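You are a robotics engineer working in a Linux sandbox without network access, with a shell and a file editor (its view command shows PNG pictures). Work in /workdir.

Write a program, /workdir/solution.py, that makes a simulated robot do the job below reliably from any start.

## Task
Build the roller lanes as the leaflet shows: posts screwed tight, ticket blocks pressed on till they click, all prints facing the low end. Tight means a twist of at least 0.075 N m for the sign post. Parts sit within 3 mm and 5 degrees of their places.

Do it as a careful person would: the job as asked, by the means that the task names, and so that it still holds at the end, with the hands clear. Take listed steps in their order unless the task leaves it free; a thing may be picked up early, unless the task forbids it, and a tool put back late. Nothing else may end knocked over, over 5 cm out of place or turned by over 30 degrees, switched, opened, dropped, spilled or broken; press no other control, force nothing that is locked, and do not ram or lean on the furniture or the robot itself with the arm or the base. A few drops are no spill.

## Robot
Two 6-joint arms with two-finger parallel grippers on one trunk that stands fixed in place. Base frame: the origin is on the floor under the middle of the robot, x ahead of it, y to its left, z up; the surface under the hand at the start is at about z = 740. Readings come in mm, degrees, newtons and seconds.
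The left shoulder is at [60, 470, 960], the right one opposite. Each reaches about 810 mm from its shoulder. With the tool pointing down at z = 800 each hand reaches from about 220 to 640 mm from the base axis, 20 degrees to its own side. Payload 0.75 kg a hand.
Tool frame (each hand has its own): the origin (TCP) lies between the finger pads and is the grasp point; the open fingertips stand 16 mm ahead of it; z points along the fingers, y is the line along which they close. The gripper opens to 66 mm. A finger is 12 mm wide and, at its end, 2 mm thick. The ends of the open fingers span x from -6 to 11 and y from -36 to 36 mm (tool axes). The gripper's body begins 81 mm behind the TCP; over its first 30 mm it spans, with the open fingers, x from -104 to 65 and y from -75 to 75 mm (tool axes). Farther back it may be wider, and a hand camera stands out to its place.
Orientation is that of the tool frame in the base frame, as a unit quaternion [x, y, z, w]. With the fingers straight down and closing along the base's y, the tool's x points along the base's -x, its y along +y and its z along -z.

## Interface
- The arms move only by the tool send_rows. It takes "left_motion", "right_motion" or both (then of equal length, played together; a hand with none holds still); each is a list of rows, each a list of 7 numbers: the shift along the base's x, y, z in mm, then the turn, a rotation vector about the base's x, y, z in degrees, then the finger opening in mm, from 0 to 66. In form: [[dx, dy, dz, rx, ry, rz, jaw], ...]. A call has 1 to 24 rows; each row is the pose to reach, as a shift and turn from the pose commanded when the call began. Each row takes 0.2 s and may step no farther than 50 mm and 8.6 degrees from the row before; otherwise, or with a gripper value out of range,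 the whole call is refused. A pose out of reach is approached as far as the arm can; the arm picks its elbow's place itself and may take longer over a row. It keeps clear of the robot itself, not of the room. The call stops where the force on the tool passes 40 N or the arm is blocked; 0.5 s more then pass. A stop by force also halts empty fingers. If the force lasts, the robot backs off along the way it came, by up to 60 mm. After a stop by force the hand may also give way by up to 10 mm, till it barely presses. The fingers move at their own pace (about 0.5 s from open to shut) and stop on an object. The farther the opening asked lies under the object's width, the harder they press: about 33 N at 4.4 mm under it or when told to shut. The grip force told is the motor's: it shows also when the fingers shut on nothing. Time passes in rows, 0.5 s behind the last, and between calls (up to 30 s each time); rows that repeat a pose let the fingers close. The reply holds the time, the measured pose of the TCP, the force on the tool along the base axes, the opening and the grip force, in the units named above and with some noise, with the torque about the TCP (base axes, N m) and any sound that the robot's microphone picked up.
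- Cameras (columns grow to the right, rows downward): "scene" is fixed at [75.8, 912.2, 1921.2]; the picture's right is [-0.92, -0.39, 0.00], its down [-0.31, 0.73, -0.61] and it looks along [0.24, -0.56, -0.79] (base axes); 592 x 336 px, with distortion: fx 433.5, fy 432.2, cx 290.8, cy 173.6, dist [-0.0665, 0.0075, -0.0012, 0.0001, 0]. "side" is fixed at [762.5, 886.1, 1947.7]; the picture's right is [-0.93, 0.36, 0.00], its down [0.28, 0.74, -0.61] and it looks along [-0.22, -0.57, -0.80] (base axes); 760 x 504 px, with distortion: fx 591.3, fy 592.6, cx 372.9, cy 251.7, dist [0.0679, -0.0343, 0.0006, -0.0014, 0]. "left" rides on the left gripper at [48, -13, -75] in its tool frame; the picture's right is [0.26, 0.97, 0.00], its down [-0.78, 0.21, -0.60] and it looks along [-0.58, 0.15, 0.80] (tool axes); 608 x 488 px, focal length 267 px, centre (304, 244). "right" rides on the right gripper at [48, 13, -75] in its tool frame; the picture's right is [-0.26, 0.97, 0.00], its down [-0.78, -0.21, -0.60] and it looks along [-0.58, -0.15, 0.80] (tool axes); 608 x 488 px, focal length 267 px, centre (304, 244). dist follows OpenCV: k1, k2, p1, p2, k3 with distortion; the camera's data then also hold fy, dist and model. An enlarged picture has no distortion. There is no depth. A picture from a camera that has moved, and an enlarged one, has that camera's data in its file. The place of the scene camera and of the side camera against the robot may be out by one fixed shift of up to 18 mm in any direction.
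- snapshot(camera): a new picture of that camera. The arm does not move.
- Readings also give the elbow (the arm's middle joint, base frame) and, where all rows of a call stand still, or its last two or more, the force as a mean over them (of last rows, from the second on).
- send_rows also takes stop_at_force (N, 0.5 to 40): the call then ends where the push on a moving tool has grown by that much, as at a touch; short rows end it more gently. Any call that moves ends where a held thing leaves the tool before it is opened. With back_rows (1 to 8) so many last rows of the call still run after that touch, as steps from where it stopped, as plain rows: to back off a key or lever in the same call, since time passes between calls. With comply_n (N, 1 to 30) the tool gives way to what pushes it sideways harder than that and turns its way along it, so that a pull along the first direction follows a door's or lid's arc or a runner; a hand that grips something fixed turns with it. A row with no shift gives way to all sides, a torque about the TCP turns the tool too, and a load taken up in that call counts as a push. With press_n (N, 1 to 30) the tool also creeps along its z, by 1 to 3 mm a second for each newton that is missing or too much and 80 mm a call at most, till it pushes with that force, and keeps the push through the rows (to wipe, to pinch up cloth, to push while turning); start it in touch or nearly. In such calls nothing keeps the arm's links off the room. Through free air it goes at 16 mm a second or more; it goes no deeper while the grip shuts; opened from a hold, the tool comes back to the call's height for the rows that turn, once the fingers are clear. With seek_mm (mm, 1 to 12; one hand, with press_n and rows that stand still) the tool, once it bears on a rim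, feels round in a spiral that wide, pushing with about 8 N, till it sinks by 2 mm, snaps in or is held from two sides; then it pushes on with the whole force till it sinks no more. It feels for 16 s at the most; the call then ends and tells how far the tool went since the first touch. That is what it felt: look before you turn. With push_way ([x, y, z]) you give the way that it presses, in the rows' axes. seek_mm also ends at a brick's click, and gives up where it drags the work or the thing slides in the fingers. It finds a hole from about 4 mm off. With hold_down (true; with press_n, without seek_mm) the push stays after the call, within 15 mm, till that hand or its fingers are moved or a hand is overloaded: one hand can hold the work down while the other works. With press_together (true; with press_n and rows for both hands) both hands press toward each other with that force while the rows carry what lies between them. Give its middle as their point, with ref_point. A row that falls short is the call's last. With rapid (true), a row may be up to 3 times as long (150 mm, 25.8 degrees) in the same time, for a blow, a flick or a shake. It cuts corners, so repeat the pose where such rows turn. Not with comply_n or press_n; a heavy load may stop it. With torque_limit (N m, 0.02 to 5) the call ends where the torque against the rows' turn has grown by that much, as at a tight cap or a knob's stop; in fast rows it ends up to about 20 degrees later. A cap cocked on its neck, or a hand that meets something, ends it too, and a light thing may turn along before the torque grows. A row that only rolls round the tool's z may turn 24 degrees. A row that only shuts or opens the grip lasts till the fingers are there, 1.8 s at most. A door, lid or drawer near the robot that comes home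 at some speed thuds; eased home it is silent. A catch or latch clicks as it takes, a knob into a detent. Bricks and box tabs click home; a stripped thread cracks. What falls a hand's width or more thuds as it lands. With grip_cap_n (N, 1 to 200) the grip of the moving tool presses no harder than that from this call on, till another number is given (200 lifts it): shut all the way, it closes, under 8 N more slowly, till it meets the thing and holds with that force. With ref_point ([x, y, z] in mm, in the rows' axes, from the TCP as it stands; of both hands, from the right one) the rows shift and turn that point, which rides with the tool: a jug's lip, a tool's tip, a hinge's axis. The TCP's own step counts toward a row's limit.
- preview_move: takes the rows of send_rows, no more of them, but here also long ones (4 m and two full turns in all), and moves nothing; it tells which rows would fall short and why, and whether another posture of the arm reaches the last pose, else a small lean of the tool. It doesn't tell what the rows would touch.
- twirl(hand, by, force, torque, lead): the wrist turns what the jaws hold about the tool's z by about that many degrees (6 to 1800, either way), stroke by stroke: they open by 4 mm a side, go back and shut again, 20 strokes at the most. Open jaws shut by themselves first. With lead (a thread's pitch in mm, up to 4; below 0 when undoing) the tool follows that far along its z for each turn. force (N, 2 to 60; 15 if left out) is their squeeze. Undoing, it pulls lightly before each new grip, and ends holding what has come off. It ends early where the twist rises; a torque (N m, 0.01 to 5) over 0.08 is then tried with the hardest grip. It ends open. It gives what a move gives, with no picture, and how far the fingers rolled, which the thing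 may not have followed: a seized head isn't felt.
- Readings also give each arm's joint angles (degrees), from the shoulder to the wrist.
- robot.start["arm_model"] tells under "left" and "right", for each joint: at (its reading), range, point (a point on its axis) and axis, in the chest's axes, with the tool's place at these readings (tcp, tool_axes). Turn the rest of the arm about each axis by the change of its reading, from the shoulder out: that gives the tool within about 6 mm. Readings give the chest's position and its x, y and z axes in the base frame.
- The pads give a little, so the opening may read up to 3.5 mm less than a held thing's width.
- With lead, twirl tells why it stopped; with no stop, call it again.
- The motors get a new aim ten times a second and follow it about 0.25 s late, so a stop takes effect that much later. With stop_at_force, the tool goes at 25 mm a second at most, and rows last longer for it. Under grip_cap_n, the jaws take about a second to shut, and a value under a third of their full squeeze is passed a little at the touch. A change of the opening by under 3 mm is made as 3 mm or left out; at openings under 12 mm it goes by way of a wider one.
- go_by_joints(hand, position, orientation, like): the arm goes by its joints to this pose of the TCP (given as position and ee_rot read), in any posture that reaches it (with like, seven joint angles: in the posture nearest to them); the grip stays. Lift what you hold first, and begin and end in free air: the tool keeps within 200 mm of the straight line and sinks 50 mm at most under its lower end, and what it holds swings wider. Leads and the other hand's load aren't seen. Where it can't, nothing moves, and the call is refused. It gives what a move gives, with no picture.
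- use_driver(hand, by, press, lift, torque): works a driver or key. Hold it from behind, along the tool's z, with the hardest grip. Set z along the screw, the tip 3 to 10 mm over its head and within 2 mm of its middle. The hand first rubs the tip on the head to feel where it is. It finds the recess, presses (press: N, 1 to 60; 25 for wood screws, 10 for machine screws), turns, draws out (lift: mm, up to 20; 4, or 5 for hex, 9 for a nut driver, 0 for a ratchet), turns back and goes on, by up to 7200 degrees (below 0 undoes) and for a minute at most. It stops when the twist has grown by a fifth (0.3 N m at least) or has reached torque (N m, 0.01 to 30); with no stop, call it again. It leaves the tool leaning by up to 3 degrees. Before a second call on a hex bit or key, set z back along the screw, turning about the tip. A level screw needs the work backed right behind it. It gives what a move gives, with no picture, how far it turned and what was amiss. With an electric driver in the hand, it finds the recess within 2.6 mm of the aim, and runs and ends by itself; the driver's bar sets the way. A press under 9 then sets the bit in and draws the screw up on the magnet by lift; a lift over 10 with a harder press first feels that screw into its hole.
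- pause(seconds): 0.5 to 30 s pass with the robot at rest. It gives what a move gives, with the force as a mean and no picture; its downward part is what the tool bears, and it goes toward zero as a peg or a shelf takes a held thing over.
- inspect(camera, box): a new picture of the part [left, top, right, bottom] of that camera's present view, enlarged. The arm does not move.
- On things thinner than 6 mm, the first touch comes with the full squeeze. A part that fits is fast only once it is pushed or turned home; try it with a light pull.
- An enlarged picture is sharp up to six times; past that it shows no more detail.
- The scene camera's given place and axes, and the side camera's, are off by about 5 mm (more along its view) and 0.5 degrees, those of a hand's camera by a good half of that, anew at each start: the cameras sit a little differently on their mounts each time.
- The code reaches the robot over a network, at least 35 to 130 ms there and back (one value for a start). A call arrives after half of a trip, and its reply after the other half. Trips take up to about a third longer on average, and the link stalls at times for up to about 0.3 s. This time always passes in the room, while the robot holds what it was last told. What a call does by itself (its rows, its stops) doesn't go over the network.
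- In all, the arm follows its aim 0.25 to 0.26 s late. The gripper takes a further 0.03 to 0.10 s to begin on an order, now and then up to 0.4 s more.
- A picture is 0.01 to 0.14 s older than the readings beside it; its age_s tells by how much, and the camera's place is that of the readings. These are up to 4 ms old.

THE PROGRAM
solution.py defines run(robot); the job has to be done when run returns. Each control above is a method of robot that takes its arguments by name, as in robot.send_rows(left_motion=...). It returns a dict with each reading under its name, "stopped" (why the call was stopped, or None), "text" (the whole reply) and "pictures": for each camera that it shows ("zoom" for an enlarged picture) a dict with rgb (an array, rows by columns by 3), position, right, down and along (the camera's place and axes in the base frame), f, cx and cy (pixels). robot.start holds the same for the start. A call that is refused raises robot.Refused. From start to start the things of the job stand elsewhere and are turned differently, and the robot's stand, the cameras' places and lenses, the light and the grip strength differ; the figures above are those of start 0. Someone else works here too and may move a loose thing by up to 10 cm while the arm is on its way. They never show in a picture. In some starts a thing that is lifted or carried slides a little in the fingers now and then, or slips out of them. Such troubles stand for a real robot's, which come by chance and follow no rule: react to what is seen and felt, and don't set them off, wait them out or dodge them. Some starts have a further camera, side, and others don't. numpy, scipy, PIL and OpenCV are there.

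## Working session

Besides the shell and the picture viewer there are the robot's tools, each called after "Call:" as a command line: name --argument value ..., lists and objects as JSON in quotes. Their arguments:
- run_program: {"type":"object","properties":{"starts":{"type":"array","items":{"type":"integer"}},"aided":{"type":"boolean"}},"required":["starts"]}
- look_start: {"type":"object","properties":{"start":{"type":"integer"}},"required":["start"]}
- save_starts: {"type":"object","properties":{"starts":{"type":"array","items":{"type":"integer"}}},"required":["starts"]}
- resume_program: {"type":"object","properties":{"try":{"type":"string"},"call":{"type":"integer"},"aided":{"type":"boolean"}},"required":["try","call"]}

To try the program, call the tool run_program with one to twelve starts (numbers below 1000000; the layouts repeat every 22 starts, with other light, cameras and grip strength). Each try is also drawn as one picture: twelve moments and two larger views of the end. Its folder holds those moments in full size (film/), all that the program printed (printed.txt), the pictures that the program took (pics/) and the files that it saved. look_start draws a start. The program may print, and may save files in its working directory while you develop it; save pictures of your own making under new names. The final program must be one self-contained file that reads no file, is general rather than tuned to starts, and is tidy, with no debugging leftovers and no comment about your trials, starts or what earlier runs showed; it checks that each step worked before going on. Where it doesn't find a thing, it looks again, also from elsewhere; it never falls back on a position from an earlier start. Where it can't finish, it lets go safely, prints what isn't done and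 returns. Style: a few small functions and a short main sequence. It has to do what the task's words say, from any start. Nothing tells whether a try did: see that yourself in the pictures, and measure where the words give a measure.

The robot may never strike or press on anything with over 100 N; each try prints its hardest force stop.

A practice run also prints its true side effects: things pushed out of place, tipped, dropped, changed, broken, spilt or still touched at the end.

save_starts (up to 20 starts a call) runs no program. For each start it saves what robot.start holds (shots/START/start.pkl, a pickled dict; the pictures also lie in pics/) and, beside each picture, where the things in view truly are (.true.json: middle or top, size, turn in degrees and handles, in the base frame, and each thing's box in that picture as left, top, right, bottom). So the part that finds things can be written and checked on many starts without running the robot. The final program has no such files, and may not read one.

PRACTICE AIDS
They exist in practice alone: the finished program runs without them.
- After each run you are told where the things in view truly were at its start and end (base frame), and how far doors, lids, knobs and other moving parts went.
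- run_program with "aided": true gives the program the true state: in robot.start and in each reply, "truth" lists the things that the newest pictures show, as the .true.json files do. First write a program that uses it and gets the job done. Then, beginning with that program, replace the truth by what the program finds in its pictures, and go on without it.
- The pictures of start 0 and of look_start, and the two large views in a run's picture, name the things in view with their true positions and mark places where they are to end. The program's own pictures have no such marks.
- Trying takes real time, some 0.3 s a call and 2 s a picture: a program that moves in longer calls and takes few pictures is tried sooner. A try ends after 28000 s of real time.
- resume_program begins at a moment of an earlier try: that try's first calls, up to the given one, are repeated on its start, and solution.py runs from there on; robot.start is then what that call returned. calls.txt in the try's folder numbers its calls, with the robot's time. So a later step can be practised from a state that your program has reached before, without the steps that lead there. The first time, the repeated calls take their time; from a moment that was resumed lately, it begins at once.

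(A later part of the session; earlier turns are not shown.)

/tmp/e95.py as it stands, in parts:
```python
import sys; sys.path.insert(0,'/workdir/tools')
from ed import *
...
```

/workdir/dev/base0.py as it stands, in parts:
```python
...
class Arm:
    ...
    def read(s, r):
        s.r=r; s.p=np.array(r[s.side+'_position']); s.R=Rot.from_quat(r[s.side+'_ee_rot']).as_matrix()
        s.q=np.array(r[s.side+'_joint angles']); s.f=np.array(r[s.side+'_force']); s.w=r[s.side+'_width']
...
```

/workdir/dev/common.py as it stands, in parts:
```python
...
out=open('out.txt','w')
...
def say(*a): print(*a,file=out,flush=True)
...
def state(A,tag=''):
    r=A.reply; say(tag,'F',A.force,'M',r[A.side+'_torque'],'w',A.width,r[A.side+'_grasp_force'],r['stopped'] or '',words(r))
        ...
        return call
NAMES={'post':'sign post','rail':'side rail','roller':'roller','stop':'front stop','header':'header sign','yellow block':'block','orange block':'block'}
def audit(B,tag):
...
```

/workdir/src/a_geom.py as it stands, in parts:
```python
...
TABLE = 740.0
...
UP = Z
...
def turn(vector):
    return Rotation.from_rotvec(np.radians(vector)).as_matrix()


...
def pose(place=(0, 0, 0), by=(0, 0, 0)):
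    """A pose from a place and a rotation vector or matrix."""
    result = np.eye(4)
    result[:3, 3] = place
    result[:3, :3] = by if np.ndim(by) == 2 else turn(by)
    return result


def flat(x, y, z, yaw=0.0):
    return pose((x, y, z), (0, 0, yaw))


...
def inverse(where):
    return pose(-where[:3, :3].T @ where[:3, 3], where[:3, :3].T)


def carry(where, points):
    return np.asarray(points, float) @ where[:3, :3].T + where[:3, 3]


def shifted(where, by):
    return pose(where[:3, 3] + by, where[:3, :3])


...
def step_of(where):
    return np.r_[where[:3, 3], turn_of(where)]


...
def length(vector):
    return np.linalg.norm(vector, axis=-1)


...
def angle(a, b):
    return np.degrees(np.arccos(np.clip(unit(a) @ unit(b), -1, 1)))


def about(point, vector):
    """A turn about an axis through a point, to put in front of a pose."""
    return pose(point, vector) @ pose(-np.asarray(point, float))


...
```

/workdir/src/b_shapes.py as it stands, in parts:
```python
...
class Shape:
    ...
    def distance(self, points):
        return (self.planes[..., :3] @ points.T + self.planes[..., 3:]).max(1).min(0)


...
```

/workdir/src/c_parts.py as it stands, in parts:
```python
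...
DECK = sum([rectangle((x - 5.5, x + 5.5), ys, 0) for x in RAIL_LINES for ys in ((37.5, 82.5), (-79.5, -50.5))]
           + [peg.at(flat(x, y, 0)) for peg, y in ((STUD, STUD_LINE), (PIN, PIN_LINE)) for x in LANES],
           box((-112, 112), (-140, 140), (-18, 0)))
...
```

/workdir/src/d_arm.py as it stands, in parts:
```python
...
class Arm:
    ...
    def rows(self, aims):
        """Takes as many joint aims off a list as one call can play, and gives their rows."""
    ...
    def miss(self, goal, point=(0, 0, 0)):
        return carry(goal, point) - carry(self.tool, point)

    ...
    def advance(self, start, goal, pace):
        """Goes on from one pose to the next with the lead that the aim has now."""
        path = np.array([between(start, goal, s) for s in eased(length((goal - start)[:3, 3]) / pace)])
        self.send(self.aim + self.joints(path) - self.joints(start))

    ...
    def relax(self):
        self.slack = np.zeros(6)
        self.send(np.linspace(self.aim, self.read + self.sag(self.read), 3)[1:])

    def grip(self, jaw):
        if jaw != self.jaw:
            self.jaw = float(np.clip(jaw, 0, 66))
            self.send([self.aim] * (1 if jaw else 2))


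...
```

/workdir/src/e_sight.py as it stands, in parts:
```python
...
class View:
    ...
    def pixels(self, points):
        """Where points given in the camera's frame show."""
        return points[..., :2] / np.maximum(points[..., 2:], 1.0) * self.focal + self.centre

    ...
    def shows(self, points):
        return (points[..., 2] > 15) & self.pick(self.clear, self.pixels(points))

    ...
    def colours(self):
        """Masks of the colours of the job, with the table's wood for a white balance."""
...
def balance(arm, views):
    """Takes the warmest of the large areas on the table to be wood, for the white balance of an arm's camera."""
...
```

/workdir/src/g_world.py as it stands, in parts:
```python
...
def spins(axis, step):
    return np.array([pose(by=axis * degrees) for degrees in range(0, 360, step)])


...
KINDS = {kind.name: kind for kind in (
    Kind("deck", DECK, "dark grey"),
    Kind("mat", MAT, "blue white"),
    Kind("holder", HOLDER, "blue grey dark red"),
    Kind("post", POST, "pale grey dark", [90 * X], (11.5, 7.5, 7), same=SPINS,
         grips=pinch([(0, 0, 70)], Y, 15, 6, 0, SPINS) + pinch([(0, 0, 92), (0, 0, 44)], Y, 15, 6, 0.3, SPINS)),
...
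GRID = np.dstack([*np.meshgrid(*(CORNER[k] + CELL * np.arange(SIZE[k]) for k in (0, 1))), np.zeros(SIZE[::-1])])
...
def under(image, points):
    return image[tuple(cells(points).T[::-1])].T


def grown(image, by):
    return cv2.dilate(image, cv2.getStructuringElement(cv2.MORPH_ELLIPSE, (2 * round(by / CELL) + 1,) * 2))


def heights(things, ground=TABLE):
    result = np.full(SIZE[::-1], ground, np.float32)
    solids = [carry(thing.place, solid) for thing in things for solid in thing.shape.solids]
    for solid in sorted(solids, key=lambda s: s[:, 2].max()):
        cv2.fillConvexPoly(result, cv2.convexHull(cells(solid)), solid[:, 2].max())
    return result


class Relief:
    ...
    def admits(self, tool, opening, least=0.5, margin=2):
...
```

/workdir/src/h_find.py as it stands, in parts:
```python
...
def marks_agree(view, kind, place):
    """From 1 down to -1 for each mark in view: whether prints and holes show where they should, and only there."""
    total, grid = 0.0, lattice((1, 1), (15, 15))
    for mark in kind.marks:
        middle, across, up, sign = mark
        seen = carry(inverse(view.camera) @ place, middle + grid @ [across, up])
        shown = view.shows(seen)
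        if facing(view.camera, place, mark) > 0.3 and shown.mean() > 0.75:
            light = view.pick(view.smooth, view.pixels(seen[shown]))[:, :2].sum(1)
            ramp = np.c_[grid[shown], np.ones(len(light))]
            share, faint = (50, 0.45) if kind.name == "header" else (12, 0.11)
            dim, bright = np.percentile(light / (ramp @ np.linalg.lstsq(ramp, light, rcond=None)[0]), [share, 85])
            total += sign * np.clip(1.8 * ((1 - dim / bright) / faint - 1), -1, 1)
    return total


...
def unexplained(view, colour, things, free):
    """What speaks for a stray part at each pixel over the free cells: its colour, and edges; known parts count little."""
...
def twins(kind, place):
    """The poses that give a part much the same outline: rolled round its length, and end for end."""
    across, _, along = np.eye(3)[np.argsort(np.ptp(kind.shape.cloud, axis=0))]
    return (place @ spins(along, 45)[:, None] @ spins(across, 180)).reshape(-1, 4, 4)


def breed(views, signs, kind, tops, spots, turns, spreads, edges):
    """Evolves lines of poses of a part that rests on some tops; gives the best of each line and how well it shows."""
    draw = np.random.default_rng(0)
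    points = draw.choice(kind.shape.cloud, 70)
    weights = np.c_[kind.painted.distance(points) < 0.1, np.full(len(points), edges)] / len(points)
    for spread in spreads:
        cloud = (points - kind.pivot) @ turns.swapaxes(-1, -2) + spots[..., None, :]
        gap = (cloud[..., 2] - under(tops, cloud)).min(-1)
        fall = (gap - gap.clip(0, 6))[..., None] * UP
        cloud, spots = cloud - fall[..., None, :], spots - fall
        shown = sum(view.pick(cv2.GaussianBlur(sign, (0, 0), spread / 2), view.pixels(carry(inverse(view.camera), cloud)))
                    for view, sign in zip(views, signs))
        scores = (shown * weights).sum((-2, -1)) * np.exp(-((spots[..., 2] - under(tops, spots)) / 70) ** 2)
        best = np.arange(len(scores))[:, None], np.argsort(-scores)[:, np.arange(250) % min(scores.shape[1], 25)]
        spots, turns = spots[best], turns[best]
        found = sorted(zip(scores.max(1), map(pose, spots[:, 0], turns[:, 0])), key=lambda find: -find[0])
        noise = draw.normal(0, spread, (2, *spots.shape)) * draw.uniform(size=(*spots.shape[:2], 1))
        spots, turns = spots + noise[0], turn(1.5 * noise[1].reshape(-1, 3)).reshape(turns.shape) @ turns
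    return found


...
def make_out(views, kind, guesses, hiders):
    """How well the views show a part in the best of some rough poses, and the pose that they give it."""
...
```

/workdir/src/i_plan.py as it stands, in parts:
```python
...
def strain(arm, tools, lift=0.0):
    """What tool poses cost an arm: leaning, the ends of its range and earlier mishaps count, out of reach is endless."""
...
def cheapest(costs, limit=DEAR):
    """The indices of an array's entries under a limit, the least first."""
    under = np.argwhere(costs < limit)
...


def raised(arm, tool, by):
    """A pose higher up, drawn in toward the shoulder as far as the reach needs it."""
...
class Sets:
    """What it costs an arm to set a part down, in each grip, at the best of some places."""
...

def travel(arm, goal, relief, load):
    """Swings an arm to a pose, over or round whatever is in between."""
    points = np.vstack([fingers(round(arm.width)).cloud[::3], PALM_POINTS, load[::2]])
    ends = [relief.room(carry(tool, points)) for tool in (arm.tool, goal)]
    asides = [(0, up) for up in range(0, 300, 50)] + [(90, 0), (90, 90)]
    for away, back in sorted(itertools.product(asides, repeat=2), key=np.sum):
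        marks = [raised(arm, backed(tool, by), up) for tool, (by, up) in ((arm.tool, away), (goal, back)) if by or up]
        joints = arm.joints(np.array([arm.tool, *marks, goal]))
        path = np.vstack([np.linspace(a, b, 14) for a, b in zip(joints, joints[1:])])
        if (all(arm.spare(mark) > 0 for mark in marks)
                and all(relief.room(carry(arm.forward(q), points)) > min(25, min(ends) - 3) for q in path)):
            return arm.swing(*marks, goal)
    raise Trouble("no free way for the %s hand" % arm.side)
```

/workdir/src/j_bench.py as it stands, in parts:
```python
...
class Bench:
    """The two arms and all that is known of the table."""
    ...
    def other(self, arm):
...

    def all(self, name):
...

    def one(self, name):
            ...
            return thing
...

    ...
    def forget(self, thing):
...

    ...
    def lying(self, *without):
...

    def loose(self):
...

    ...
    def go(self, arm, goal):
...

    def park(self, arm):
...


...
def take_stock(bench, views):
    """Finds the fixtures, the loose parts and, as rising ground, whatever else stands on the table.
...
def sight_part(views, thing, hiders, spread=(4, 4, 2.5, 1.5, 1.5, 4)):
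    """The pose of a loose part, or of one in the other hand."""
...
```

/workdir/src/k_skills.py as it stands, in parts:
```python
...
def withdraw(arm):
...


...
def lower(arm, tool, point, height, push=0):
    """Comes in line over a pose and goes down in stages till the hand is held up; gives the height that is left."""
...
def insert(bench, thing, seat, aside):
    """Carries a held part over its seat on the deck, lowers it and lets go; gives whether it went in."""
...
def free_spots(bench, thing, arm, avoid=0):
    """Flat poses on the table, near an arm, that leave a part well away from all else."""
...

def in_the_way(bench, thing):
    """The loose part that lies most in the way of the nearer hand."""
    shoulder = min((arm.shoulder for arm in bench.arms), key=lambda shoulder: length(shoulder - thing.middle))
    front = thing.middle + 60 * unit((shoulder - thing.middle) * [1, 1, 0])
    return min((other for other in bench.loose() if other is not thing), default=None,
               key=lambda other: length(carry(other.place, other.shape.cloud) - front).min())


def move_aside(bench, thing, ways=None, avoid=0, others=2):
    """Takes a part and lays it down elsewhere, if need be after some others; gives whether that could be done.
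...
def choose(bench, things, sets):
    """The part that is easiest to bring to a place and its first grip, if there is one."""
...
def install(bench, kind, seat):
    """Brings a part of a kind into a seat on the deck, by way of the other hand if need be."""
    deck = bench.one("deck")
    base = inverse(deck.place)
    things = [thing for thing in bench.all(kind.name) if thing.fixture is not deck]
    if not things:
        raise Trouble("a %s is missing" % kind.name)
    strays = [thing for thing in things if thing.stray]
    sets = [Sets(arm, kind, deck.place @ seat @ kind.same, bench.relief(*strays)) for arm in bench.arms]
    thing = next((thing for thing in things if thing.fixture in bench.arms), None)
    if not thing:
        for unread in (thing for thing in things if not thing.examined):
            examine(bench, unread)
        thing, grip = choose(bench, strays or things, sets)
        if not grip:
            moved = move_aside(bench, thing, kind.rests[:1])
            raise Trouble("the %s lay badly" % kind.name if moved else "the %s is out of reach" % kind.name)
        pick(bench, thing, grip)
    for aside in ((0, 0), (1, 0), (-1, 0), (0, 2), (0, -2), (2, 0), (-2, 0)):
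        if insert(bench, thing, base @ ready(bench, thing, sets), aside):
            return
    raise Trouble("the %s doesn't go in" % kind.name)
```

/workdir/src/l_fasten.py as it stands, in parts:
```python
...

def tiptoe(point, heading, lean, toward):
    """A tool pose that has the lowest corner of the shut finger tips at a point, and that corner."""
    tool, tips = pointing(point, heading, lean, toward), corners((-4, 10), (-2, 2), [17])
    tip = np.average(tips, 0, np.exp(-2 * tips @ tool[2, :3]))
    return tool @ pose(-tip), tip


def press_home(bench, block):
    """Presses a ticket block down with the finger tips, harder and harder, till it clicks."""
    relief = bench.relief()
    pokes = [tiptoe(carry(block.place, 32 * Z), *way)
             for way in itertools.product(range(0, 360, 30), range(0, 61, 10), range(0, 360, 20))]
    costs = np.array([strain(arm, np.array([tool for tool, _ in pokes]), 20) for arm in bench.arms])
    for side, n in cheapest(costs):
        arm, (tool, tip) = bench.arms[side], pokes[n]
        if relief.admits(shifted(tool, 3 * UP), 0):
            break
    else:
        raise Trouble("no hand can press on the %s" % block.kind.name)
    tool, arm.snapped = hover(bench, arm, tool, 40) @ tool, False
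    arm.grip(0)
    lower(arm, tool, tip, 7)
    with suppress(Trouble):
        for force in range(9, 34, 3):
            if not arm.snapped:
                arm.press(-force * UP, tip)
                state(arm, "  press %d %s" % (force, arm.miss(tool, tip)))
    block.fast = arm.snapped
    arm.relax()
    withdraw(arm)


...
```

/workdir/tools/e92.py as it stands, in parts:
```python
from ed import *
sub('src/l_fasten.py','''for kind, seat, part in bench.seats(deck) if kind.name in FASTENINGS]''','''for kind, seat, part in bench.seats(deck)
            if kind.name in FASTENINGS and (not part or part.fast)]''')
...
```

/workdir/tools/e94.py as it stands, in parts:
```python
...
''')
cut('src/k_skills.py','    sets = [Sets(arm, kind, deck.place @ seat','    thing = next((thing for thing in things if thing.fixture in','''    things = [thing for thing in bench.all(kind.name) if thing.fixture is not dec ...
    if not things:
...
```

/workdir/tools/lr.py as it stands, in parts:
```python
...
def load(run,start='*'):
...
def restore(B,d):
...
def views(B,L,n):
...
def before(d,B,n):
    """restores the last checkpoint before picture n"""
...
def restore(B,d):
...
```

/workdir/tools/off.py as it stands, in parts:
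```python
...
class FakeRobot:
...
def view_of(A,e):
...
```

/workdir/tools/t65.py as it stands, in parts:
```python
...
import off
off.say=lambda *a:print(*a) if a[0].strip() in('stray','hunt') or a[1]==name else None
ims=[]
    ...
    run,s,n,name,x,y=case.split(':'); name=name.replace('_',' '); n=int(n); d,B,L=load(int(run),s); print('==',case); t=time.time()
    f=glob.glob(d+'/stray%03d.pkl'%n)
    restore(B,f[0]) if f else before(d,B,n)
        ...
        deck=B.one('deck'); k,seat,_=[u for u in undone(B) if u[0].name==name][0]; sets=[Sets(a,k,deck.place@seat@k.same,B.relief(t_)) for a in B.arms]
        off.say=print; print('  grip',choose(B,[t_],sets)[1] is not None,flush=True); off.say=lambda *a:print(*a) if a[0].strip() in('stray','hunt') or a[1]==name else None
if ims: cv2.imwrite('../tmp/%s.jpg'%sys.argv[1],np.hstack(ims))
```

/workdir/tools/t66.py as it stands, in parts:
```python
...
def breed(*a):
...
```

```bash
cd /workdir/tools && cat > ed.py <<'E'
def full(p): return '/workdir/'+(p if '/' in p else 'src/%s.py'%p)
def sub(p,a,b):
    p=full(p); s=open(p).read(); assert s.count(a)>=1,(p,a); open(p,'w').write(s.replace(a,b,1))
def cut(p,a,b,new=''):
    p=full(p); s=open(p).read(); i=s.index(a); j=s.index(b,i) if b else len(s); open(p,'w').write(s[:i]+new+s[j:])
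E
rm -rf ../bak/src_ctx10; cp -r ../src ../bak/src_ctx10; python3 /tmp/e95.py && cat > /tmp/e96.py <<'E'
import sys; sys.path.insert(0,'/workdir/tools')
from ed import *
# tiptoe moves to planning
s=open(full('l_fasten')).read(); i=s.index('def tiptoe'); j=s.index('def press_home'); tip=s[i:j]
cut('l_fasten','def tiptoe','def press_home')
sub('l_fasten','''    relief = bench.relief()
    pokes = [tiptoe(carry(block.place, 32 * Z), *way)
             for way in itertools.product(range(0, 360, 30), range(0, 61, 10), range(0, 360, 20))]
    costs = np.array([strain(arm, np.array([tool for tool, _ in pokes]), 20) for arm in bench.arms])
    for side, n in cheapest(costs):
        arm, (tool, tip) = bench.arms[side], pokes[n]
        if relief.admits(shifted(tool, 3 * UP), 0):
''','''    relief = bench.relief()
    for arm, tool, tip in pokes(bench.arms, carry(block.place, 32 * Z)):
        if relief.admits(shifted(tool, 3 * UP), 0):
''')
sub('i_plan','def travel(',tip+'''def pokes(arms, point, push=0 * X):
    """The ways to touch a point with the shut finger tips and go on by a push, the easiest first: arm, tool and tip."""
    ways = itertools.product(range(0, 360, 30), range(0, 61, 10), range(0, 360, 20))
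    tools, tips = map(np.array, zip(*(tiptoe(point, *way) for way in ways)))
    costs = [np.maximum(strain(arm, tools, 20), strain(arm, pose(push) @ tools)) for arm in arms]
    return [(arms[side], tools[n], tips[n]) for side, n in cheapest(np.array(costs))]


def shoves(thing, tops):
    """Starting points and pushes that bring a part out from among other things, the most useful first."""
    cloud, found = carry(thing.place, thing.shape.cloud), []
    walls, steps = [grown(tops, margin) for margin in (0, 24)], np.arange(0, 71, 5)[:, None, None]
    for way in turn(np.arange(0, 360, 10)[:, None] * UP) @ X:
        hit, hemmed = ((under(wall, cloud + steps * way) > cloud[:, 2] + 5).mean(1) for wall in walls)
        run = np.cumprod(hit < hit[0] + 0.04).sum() - 1
        ahead, aside = (cloud - thing.middle) @ way, abs((cloud - thing.middle) @ np.cross(way, UP))
        rear = (aside < 16) & (ahead < ahead[aside < 16].min(initial=0) + 8)
        if run > 4 and rear.any():
            start = cloud[rear].mean(0) - 14 * way
            start[2] = max(cloud[rear, 2].max() - 14, under(walls[0], start + steps[:run + 3] * way).max() + 4)
            found += [(hemmed[run] - run / 100, start, (5 * run + 8) * way)] * int(start[2] < cloud[rear, 2].max() - 4)
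    return [way[1:] for way in sorted(found, key=lambda way: way[0])]


def travel(''')
sub('k_skills','def in_the_way(','''def shove(bench, thing):
    """Pushes a part that can't be taken toward the open, with the shut finger tips; gives whether there was a way."""
    relief, around = bench.relief(), bench.relief(thing)
    inland = 1 - grown(1 - bench.table, 40)
    ways = ((arm, tool, tip, push) for start, push in shoves(thing, around.tops[0])
            if under(inland, thing.middle + push) for arm, tool, tip in pokes(bench.arms, start, push))
    for arm, tool, tip, push in ways:
        if relief.admits(tool, 0) and all(around.admits(shifted(tool, share * push), 0) for share in (0.3, 0.6, 1)):
            say("shove", arm.side, carry(tool, tip), push)
            bench.park(bench.other(arm))
            arm.grip(0)
            bench.go(arm, raised(arm, tool, 45))
            bench.forget(thing)
            if lower(arm, shifted(tool, 3 * UP), tip, 18) < 3:
                arm.advance(tool, shifted(tool, push), 4)
                state(arm, "  shoved %s" % arm.miss(shifted(tool, push)))
            arm.relax()
            withdraw(arm)
            return True
    return False


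def in_the_way(''')
sub('k_skills','''    return min((other for other in bench.loose() if other is not thing), default=None,
               key=lambda other: length(carry(other.place, other.shape.cloud) - front).min())
''','''    gaps = {other: length(carry(other.place, other.shape.cloud) - front).min() for other in bench.loose()}
    return min((other for other in gaps if other is not thing and gaps[other] < 150), key=gaps.get, default=None)
''')
sub('k_skills','''        if not grip:
            moved = move_aside(bench, thing, kind.rests[:1])
''','''        if not grip and strays and len(things) > 1 and DECK.distance(carry(base, [thing.middle]))[0] > 40:
            return bench.forget(thing)
        if not grip:
            moved = move_aside(bench, thing, kind.rests[:1]) or shove(bench, thing)
''')
E
python3 /tmp/e96.py && grep -n "def under" -A2 ../src/g_world.py
```

```text
130:def under(image, points):
131-    return image[tuple(cells(points).T[::-1])].T
132-
```

```bash
cd /workdir/tools && python3 - <<'E'
from ed import *
sub('k_skills','''            return bench.forget(thing)
''','''            bench.forget(thing)
            return install(bench, kind, seat)
''')
E
cat > t74.py <<'E'
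"""shove plans for strays in checkpoints: run:start:call"""
from lr import *
import off
for case in sys.argv[1:]:
    run,s,call=case.split(':'); d,B,L=load(int(run),s); restore(B,d+'/ck%04d.pkl'%int(call))
    for thing in [t for t in B.things if t.stray]:
        t=time.time(); relief,around=B.relief(),B.relief(thing); inland=1-grown(1-B.table,40); n=0
        S=shoves(thing,around.tops[0]); print(case,thing.kind.name,thing.middle,len(S))
        for start,push in S:
            ok=under(inland,thing.middle+push) and next(((a,tool) for a,tool,tip in pokes(B.arms,start,push) if relief.admits(tool,0) and all(around.admits(shifted(tool,s*push),0) for s in(.3,.6,1))),None)
            print('  ',start,push,ok and (ok[0].side,angle(ok[1][:3,2],-UP).round()),'%.1f'%(time.time()-t)); n+=bool(ok)
            if n>2: break
E
python3 t74.py 36:49:583; grep -n "== call\|stray" ../runs/033_start36/out.txt | grep -A1 "stray" | cut -c1-120 | head -30
```

```text
36:49:583 rail [ 558.07 -257.7   781.54] 10
   [ 452.93 -202.99  788.39] [ 67.55 -39.     0.  ] None 0.3
   [ 673.61 -281.73  786.33] [-76.82  13.54   0.  ] ('right', np.float64(20.0)) 0.4
   [ 674.85 -270.75  781.94] [-78.   0.   0.] None 0.5
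   [ 514.42 -226.89  763.97] [ 50.14 -59.75   0.  ] None 0.6
   [ 449.22 -215.72  788.39] [ 73.3  -26.68   0.  ] ('right', np.float64(10.0)) 0.7
   [ 668.64 -299.23  784.94] [-73.3   26.68   0.  ] ('right', np.float64(20.0)) 0.8
162:  stray rail [('0.28', [413.0, -271.0, 781.0]), ('0.41', [482.0, 91.0, 787.0]), ('0.19', [466.0, -7.0, 793.0]), ('0.
165:== call 463 clock 821.8 real 766 stock
--
235:  stray rail [('0.24', [436.0, -320.0, 787.0]), ('0.18', [409.0, -277.0, 784.0]), ('0.21', [384.0, -221.0, 784.0]), 
238:== call 612 clock 1084.2 real 1013 stock
--
292:  stray roller [('0.90', [560.0, 21.0, 796.0]), ('0.37', [546.0, -82.0, 793.0]), ('0.44', [508.0, 36.0, 790.0]), ('0
295:== call 739 clock 1314.7 real 1212 stock
--
488:  stray yellow block [('0.44', [342.0, 52.0, 777.0]), ('0.85', [368.0, 34.0, 771.0]), ('0.77', [368.0, 34.0, 772.0])
491:== call 1063 clock 1840.5 real 1600 stock
--
514:  stray yellow block [('0.37', [350.0, 53.0, 777.0]), ('0.86', [377.0, 36.0, 771.0]), ('0.56', [375.0, 35.0, 776.0])
517:== call 1136 clock 1972.5 real 1714 stock
```

```bash
cd /workdir/tools && sed -i "s/in('stray','hunt')/in('stray','hunt','tint')/g" t65.py && export OMP_NUM_THREADS=1 OPENBLAS_NUM_THREADS=1 && (python3 t65.py a 33:22:61:roller:498:101 33:30:10:post:566:-295 33:28:114:stop:364:-78 33:28:129:stop:474:517 33:36:24:rail:385:-119 > ../tmp/a.txt 2>&1 & python3 t65.py b 33:32:40:rail:452:-15 33:36:91:yellow_block:357:40 36:49:38:rail:552:-280 36:49:42:rail:555:-257 36:52:27:yellow_block:340:170 > ../tmp/b.txt 2>&1; wait); cat ../tmp/a.txt ../tmp/b.txt | cut -c1-150 | tr '\n' '|' | sed 's/|==/\n==/g; s/|  */|/g'
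```

```text
== 33:22:61:roller:498:101|locate roller [0.94 0.99 0.97 1.02 0.99 0.64 0.7  0.71]|tint 0.56 0.61|tint 0.42 0.00|tint 0.33 0.00|tint 0.31 0.00|tint 0.39 0.00|tint 0.39 0.00|tint 0.70 0.45|hunt roller 1.71 [501.89 102.63 796.59]|tint 0.79 1.00|hunt roller 0.16 [508.46  60.96 822.85]|stray roller 0.79 [503.43 101.62 793.2 ] [0.56 0.12 0.03 0.01 0.09 0.09 0.7  0.79]|-> 8 [503.43 101.62 793.2 ] stray 34s|plan roller [503.43 101.62 793.2 ] 3.3 left [0 0] [   6.92   -6.04    3.49   20.46 -132.27  -76.37]|grip True
== 33:30:10:post:566:-295|locate post [0.6  0.6  0.58 0.6 ]|tint 0.24 0.00|tint 0.19 0.00|tint 0.76 0.00|hunt post 1.66 [ 568.33 -288.83  775.19]|tint 0.75 0.67|hunt post 0.54 [ 516.01 -264.58  818.67]|tint 0.58 0.53|stray post 0.75 [ 549.14 -294.68  761.57] [-0.06 -0.11  0.46  0.75  0.58]|-> 2 [ 549.14 -294.68  761.57] stray 39s|grip False
== 33:28:114:stop:364:-78|locate stop []|tint 0.57 0.00|tint 0.91 0.58|tint 0.38 0.00|hunt stop 1.43 [368.8  -82.86 797.17]|tint 0.78 0.93|hunt stop 0.52 [366.08 -70.2  825.03]|tint 0.65 0.07|stray stop 0.91 [366.77 -79.93 799.92] [0.27 0.91 0.08 0.78 0.42]|-> 2 [366.77 -79.93 799.92] stray 37s|plan stop [366.77 -79.93 799.92] 0.4 right [0 0] [  -2.5    0.    49.  -180.     0.     0. ]|grip True
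== 33:28:129:stop:474:517|locate stop []|tint 0.68 0.00|tint 0.28 0.00|tint 0.41 0.00|hunt stop 0.53 [490.44 469.69 771.03]|tint 0.84 1.00|hunt stop 0.15 [489.5  507.08 756.89]|stray stop 0.84 [480.97 510.21 744.72] [ 0.38 -0.02  0.11  0.84]|-> 2 [480.97 510.21 744.72] stray 31s|plan stop [480.97 510.21 744.72] 4.6 left [ 0 -8] [-32.5  14.   30.   90.   -0.   -0. ]|grip True
== 33:36:24:rail:385:-119|locate rail []|tint 0.31 0.00|tint 0.38 0.00|tint 0.17 0.00|tint 0.40 0.00|hunt rail 4.65 [360.62 -98.29 785.54]|tint 0.40 0.75|hunt rail 1.87 [ 385.75 -108.5   830.6 ]|tint 0.39 0.81|stray rail 0.40 [346.03 -87.5  781.62] [ 0.01  0.08 -0.13  0.1   0.4   0.39]|-> 2 [ 390.44 -225.78  783.75] holder 46s
== 33:32:40:rail:452:-15|locate rail []|tint 0.24 0.00|tint 0.22 0.00|tint 0.17 0.00|tint 0.30 0.00|hunt rail 4.58 [491.21 -22.01 817.49]|tint 0.46 0.89|hunt rail 0.57 [535.94  -2.67 871.58]|tint 0.47 0.41|stray rail 0.47 [504.16  -9.28 866.15] [-0.06 -0.08 -0.13  0.    0.46  0.47]|-> 2 [443.53 -20.21 788.75] deck 47s
== 33:36:91:yellow_block:357:40|locate yellow block [0.81]|tint 0.46 0.59|tint 0.67 0.17|hunt yellow block 8.28 [363.96  38.42 779.24]|tint 0.85 1.00|hunt yellow block 1.58 [369.37  42.78 784.05]|tint 0.85 1.00|stray yellow block 0.85 [367.55  34.31 771.45] [0.46 0.54 0.85 0.85]|-> 1 [367.55  34.31 771.45] stray 42s|grip False
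== 36:49:38:rail:552:-280|locate rail []|tint 0.29 0.00|tint 0.86 0.75|tint 0.17 0.00|tint 0.42 0.00|hunt rail 3.94 [ 533.43 -266.39  783.58]|tint 0.87 0.80|hunt rail 0.00 [ 694.63 -267.33  869.67]|stray rail 0.87 [ 551.68 -280.75  784.7 ] [-0.01  0.86 -0.13  0.12  0.87]|-> 3 [ 551.48 -280.83  783.75] holder 37s
== 36:49:42:rail:555:-257|locate rail []|tint 0.32 0.05|tint 0.34 1.00|tint 0.16 0.00|tint 0.34 0.00|hunt rail 6.18 [ 570.56 -268.    785.7 ]|tint 0.90 0.83|hunt rail 0.70 [ 564.48 -257.67  809.17]|tint 0.49 0.46|stray rail 0.90 [ 557.58 -258.04  783.03] [ 0.07  0.34 -0.14  0.04  0.9   0.49]|-> 3 [ 557.58 -258.04  783.03] stray 42s|grip False
== 36:52:27:yellow_block:340:170|locate yellow block [1.12]|-> 1 [340.51 170.51 749.24] None 23s|
```

```bash
cd /workdir/tools && cat > t75.py <<'E'
"""marks on recorded examine views"""
from lr import *
import off,re
off.say=lambda *a:None
for d in sorted(glob.glob('/workdir/runs/03[2-9]_start*')):
    run,s=int(d.split('/')[-1][:3]),d.split('start')[-1]
    T=open(d+'/out.txt').read(); M=re.findall(r'  part header [^\n]*\n    \[s(\d+)\]\n  marks (\[.*\])',T)
    if not M: continue
    _,B,L=load(run,s); out=[]
    for n,old in M:
        n=int(n); before(d,B,n); v=views(B,L,n)[-1]; thing=B.one('header'); kind=thing.kind
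        place=sight_part([v],thing,[]); pivot=np.mean([m[0] for m in kind.marks[:2]],0)
        out.append('%s>%s'%(old,np.array([marks_agree(v,kind,place@about(pivot,by)) for by in(0*Z,180*Z)])))
    print(run,s,*out)
E
python3 t75.py 2>&1 | sed 's/  */ /g' | cut -c1-260
```

```text
32 19 [0. 0.]>[0. 0.] [ 1. -1.]>[ 1. -1.]
32 3 [ 1. -0.49]>[ 1. -0.5]
32 33 [ 1. -1.]>[ 1. -1.]
32 9 [ 1. -1.]>[ 1. -1.]
36 44 [ 1. -1.]>[ 1. -1.]
36 45 [ 0.99 -0.06]>[ 0.98 -0.16]
36 46 [ 0. -1.]>[ 1. -1.] [ 0. -1.]>[ 1. -1.] [ 1. -1.]>[ 1. -1.]
36 50 [0. 0.]>[0. 0.] [0.86 0.14]>[ 0.85 -0.08] [0.46 0.08]>[0.69 0.07] [0. 0.]>[0. 0.] [1. 0.22]>[ 0.97 -0.32] [0.77 0.1 ]>[0.77 0.15] [0.76 0.41]>[0.73 0.04] [ 1. -1.]>[ 1. -1.]
36 52 [0. 0.]>[0. 0.] [0.96 0.09]>[ 0.95 -0.24] [0.74 0.06]>[0.71 0.28] [0. 0.]>[0. 0.] [ 1. -0.08]>[ 1. -0.36]
36 54 [ 1. -1.]>[ 1. -1.]
```

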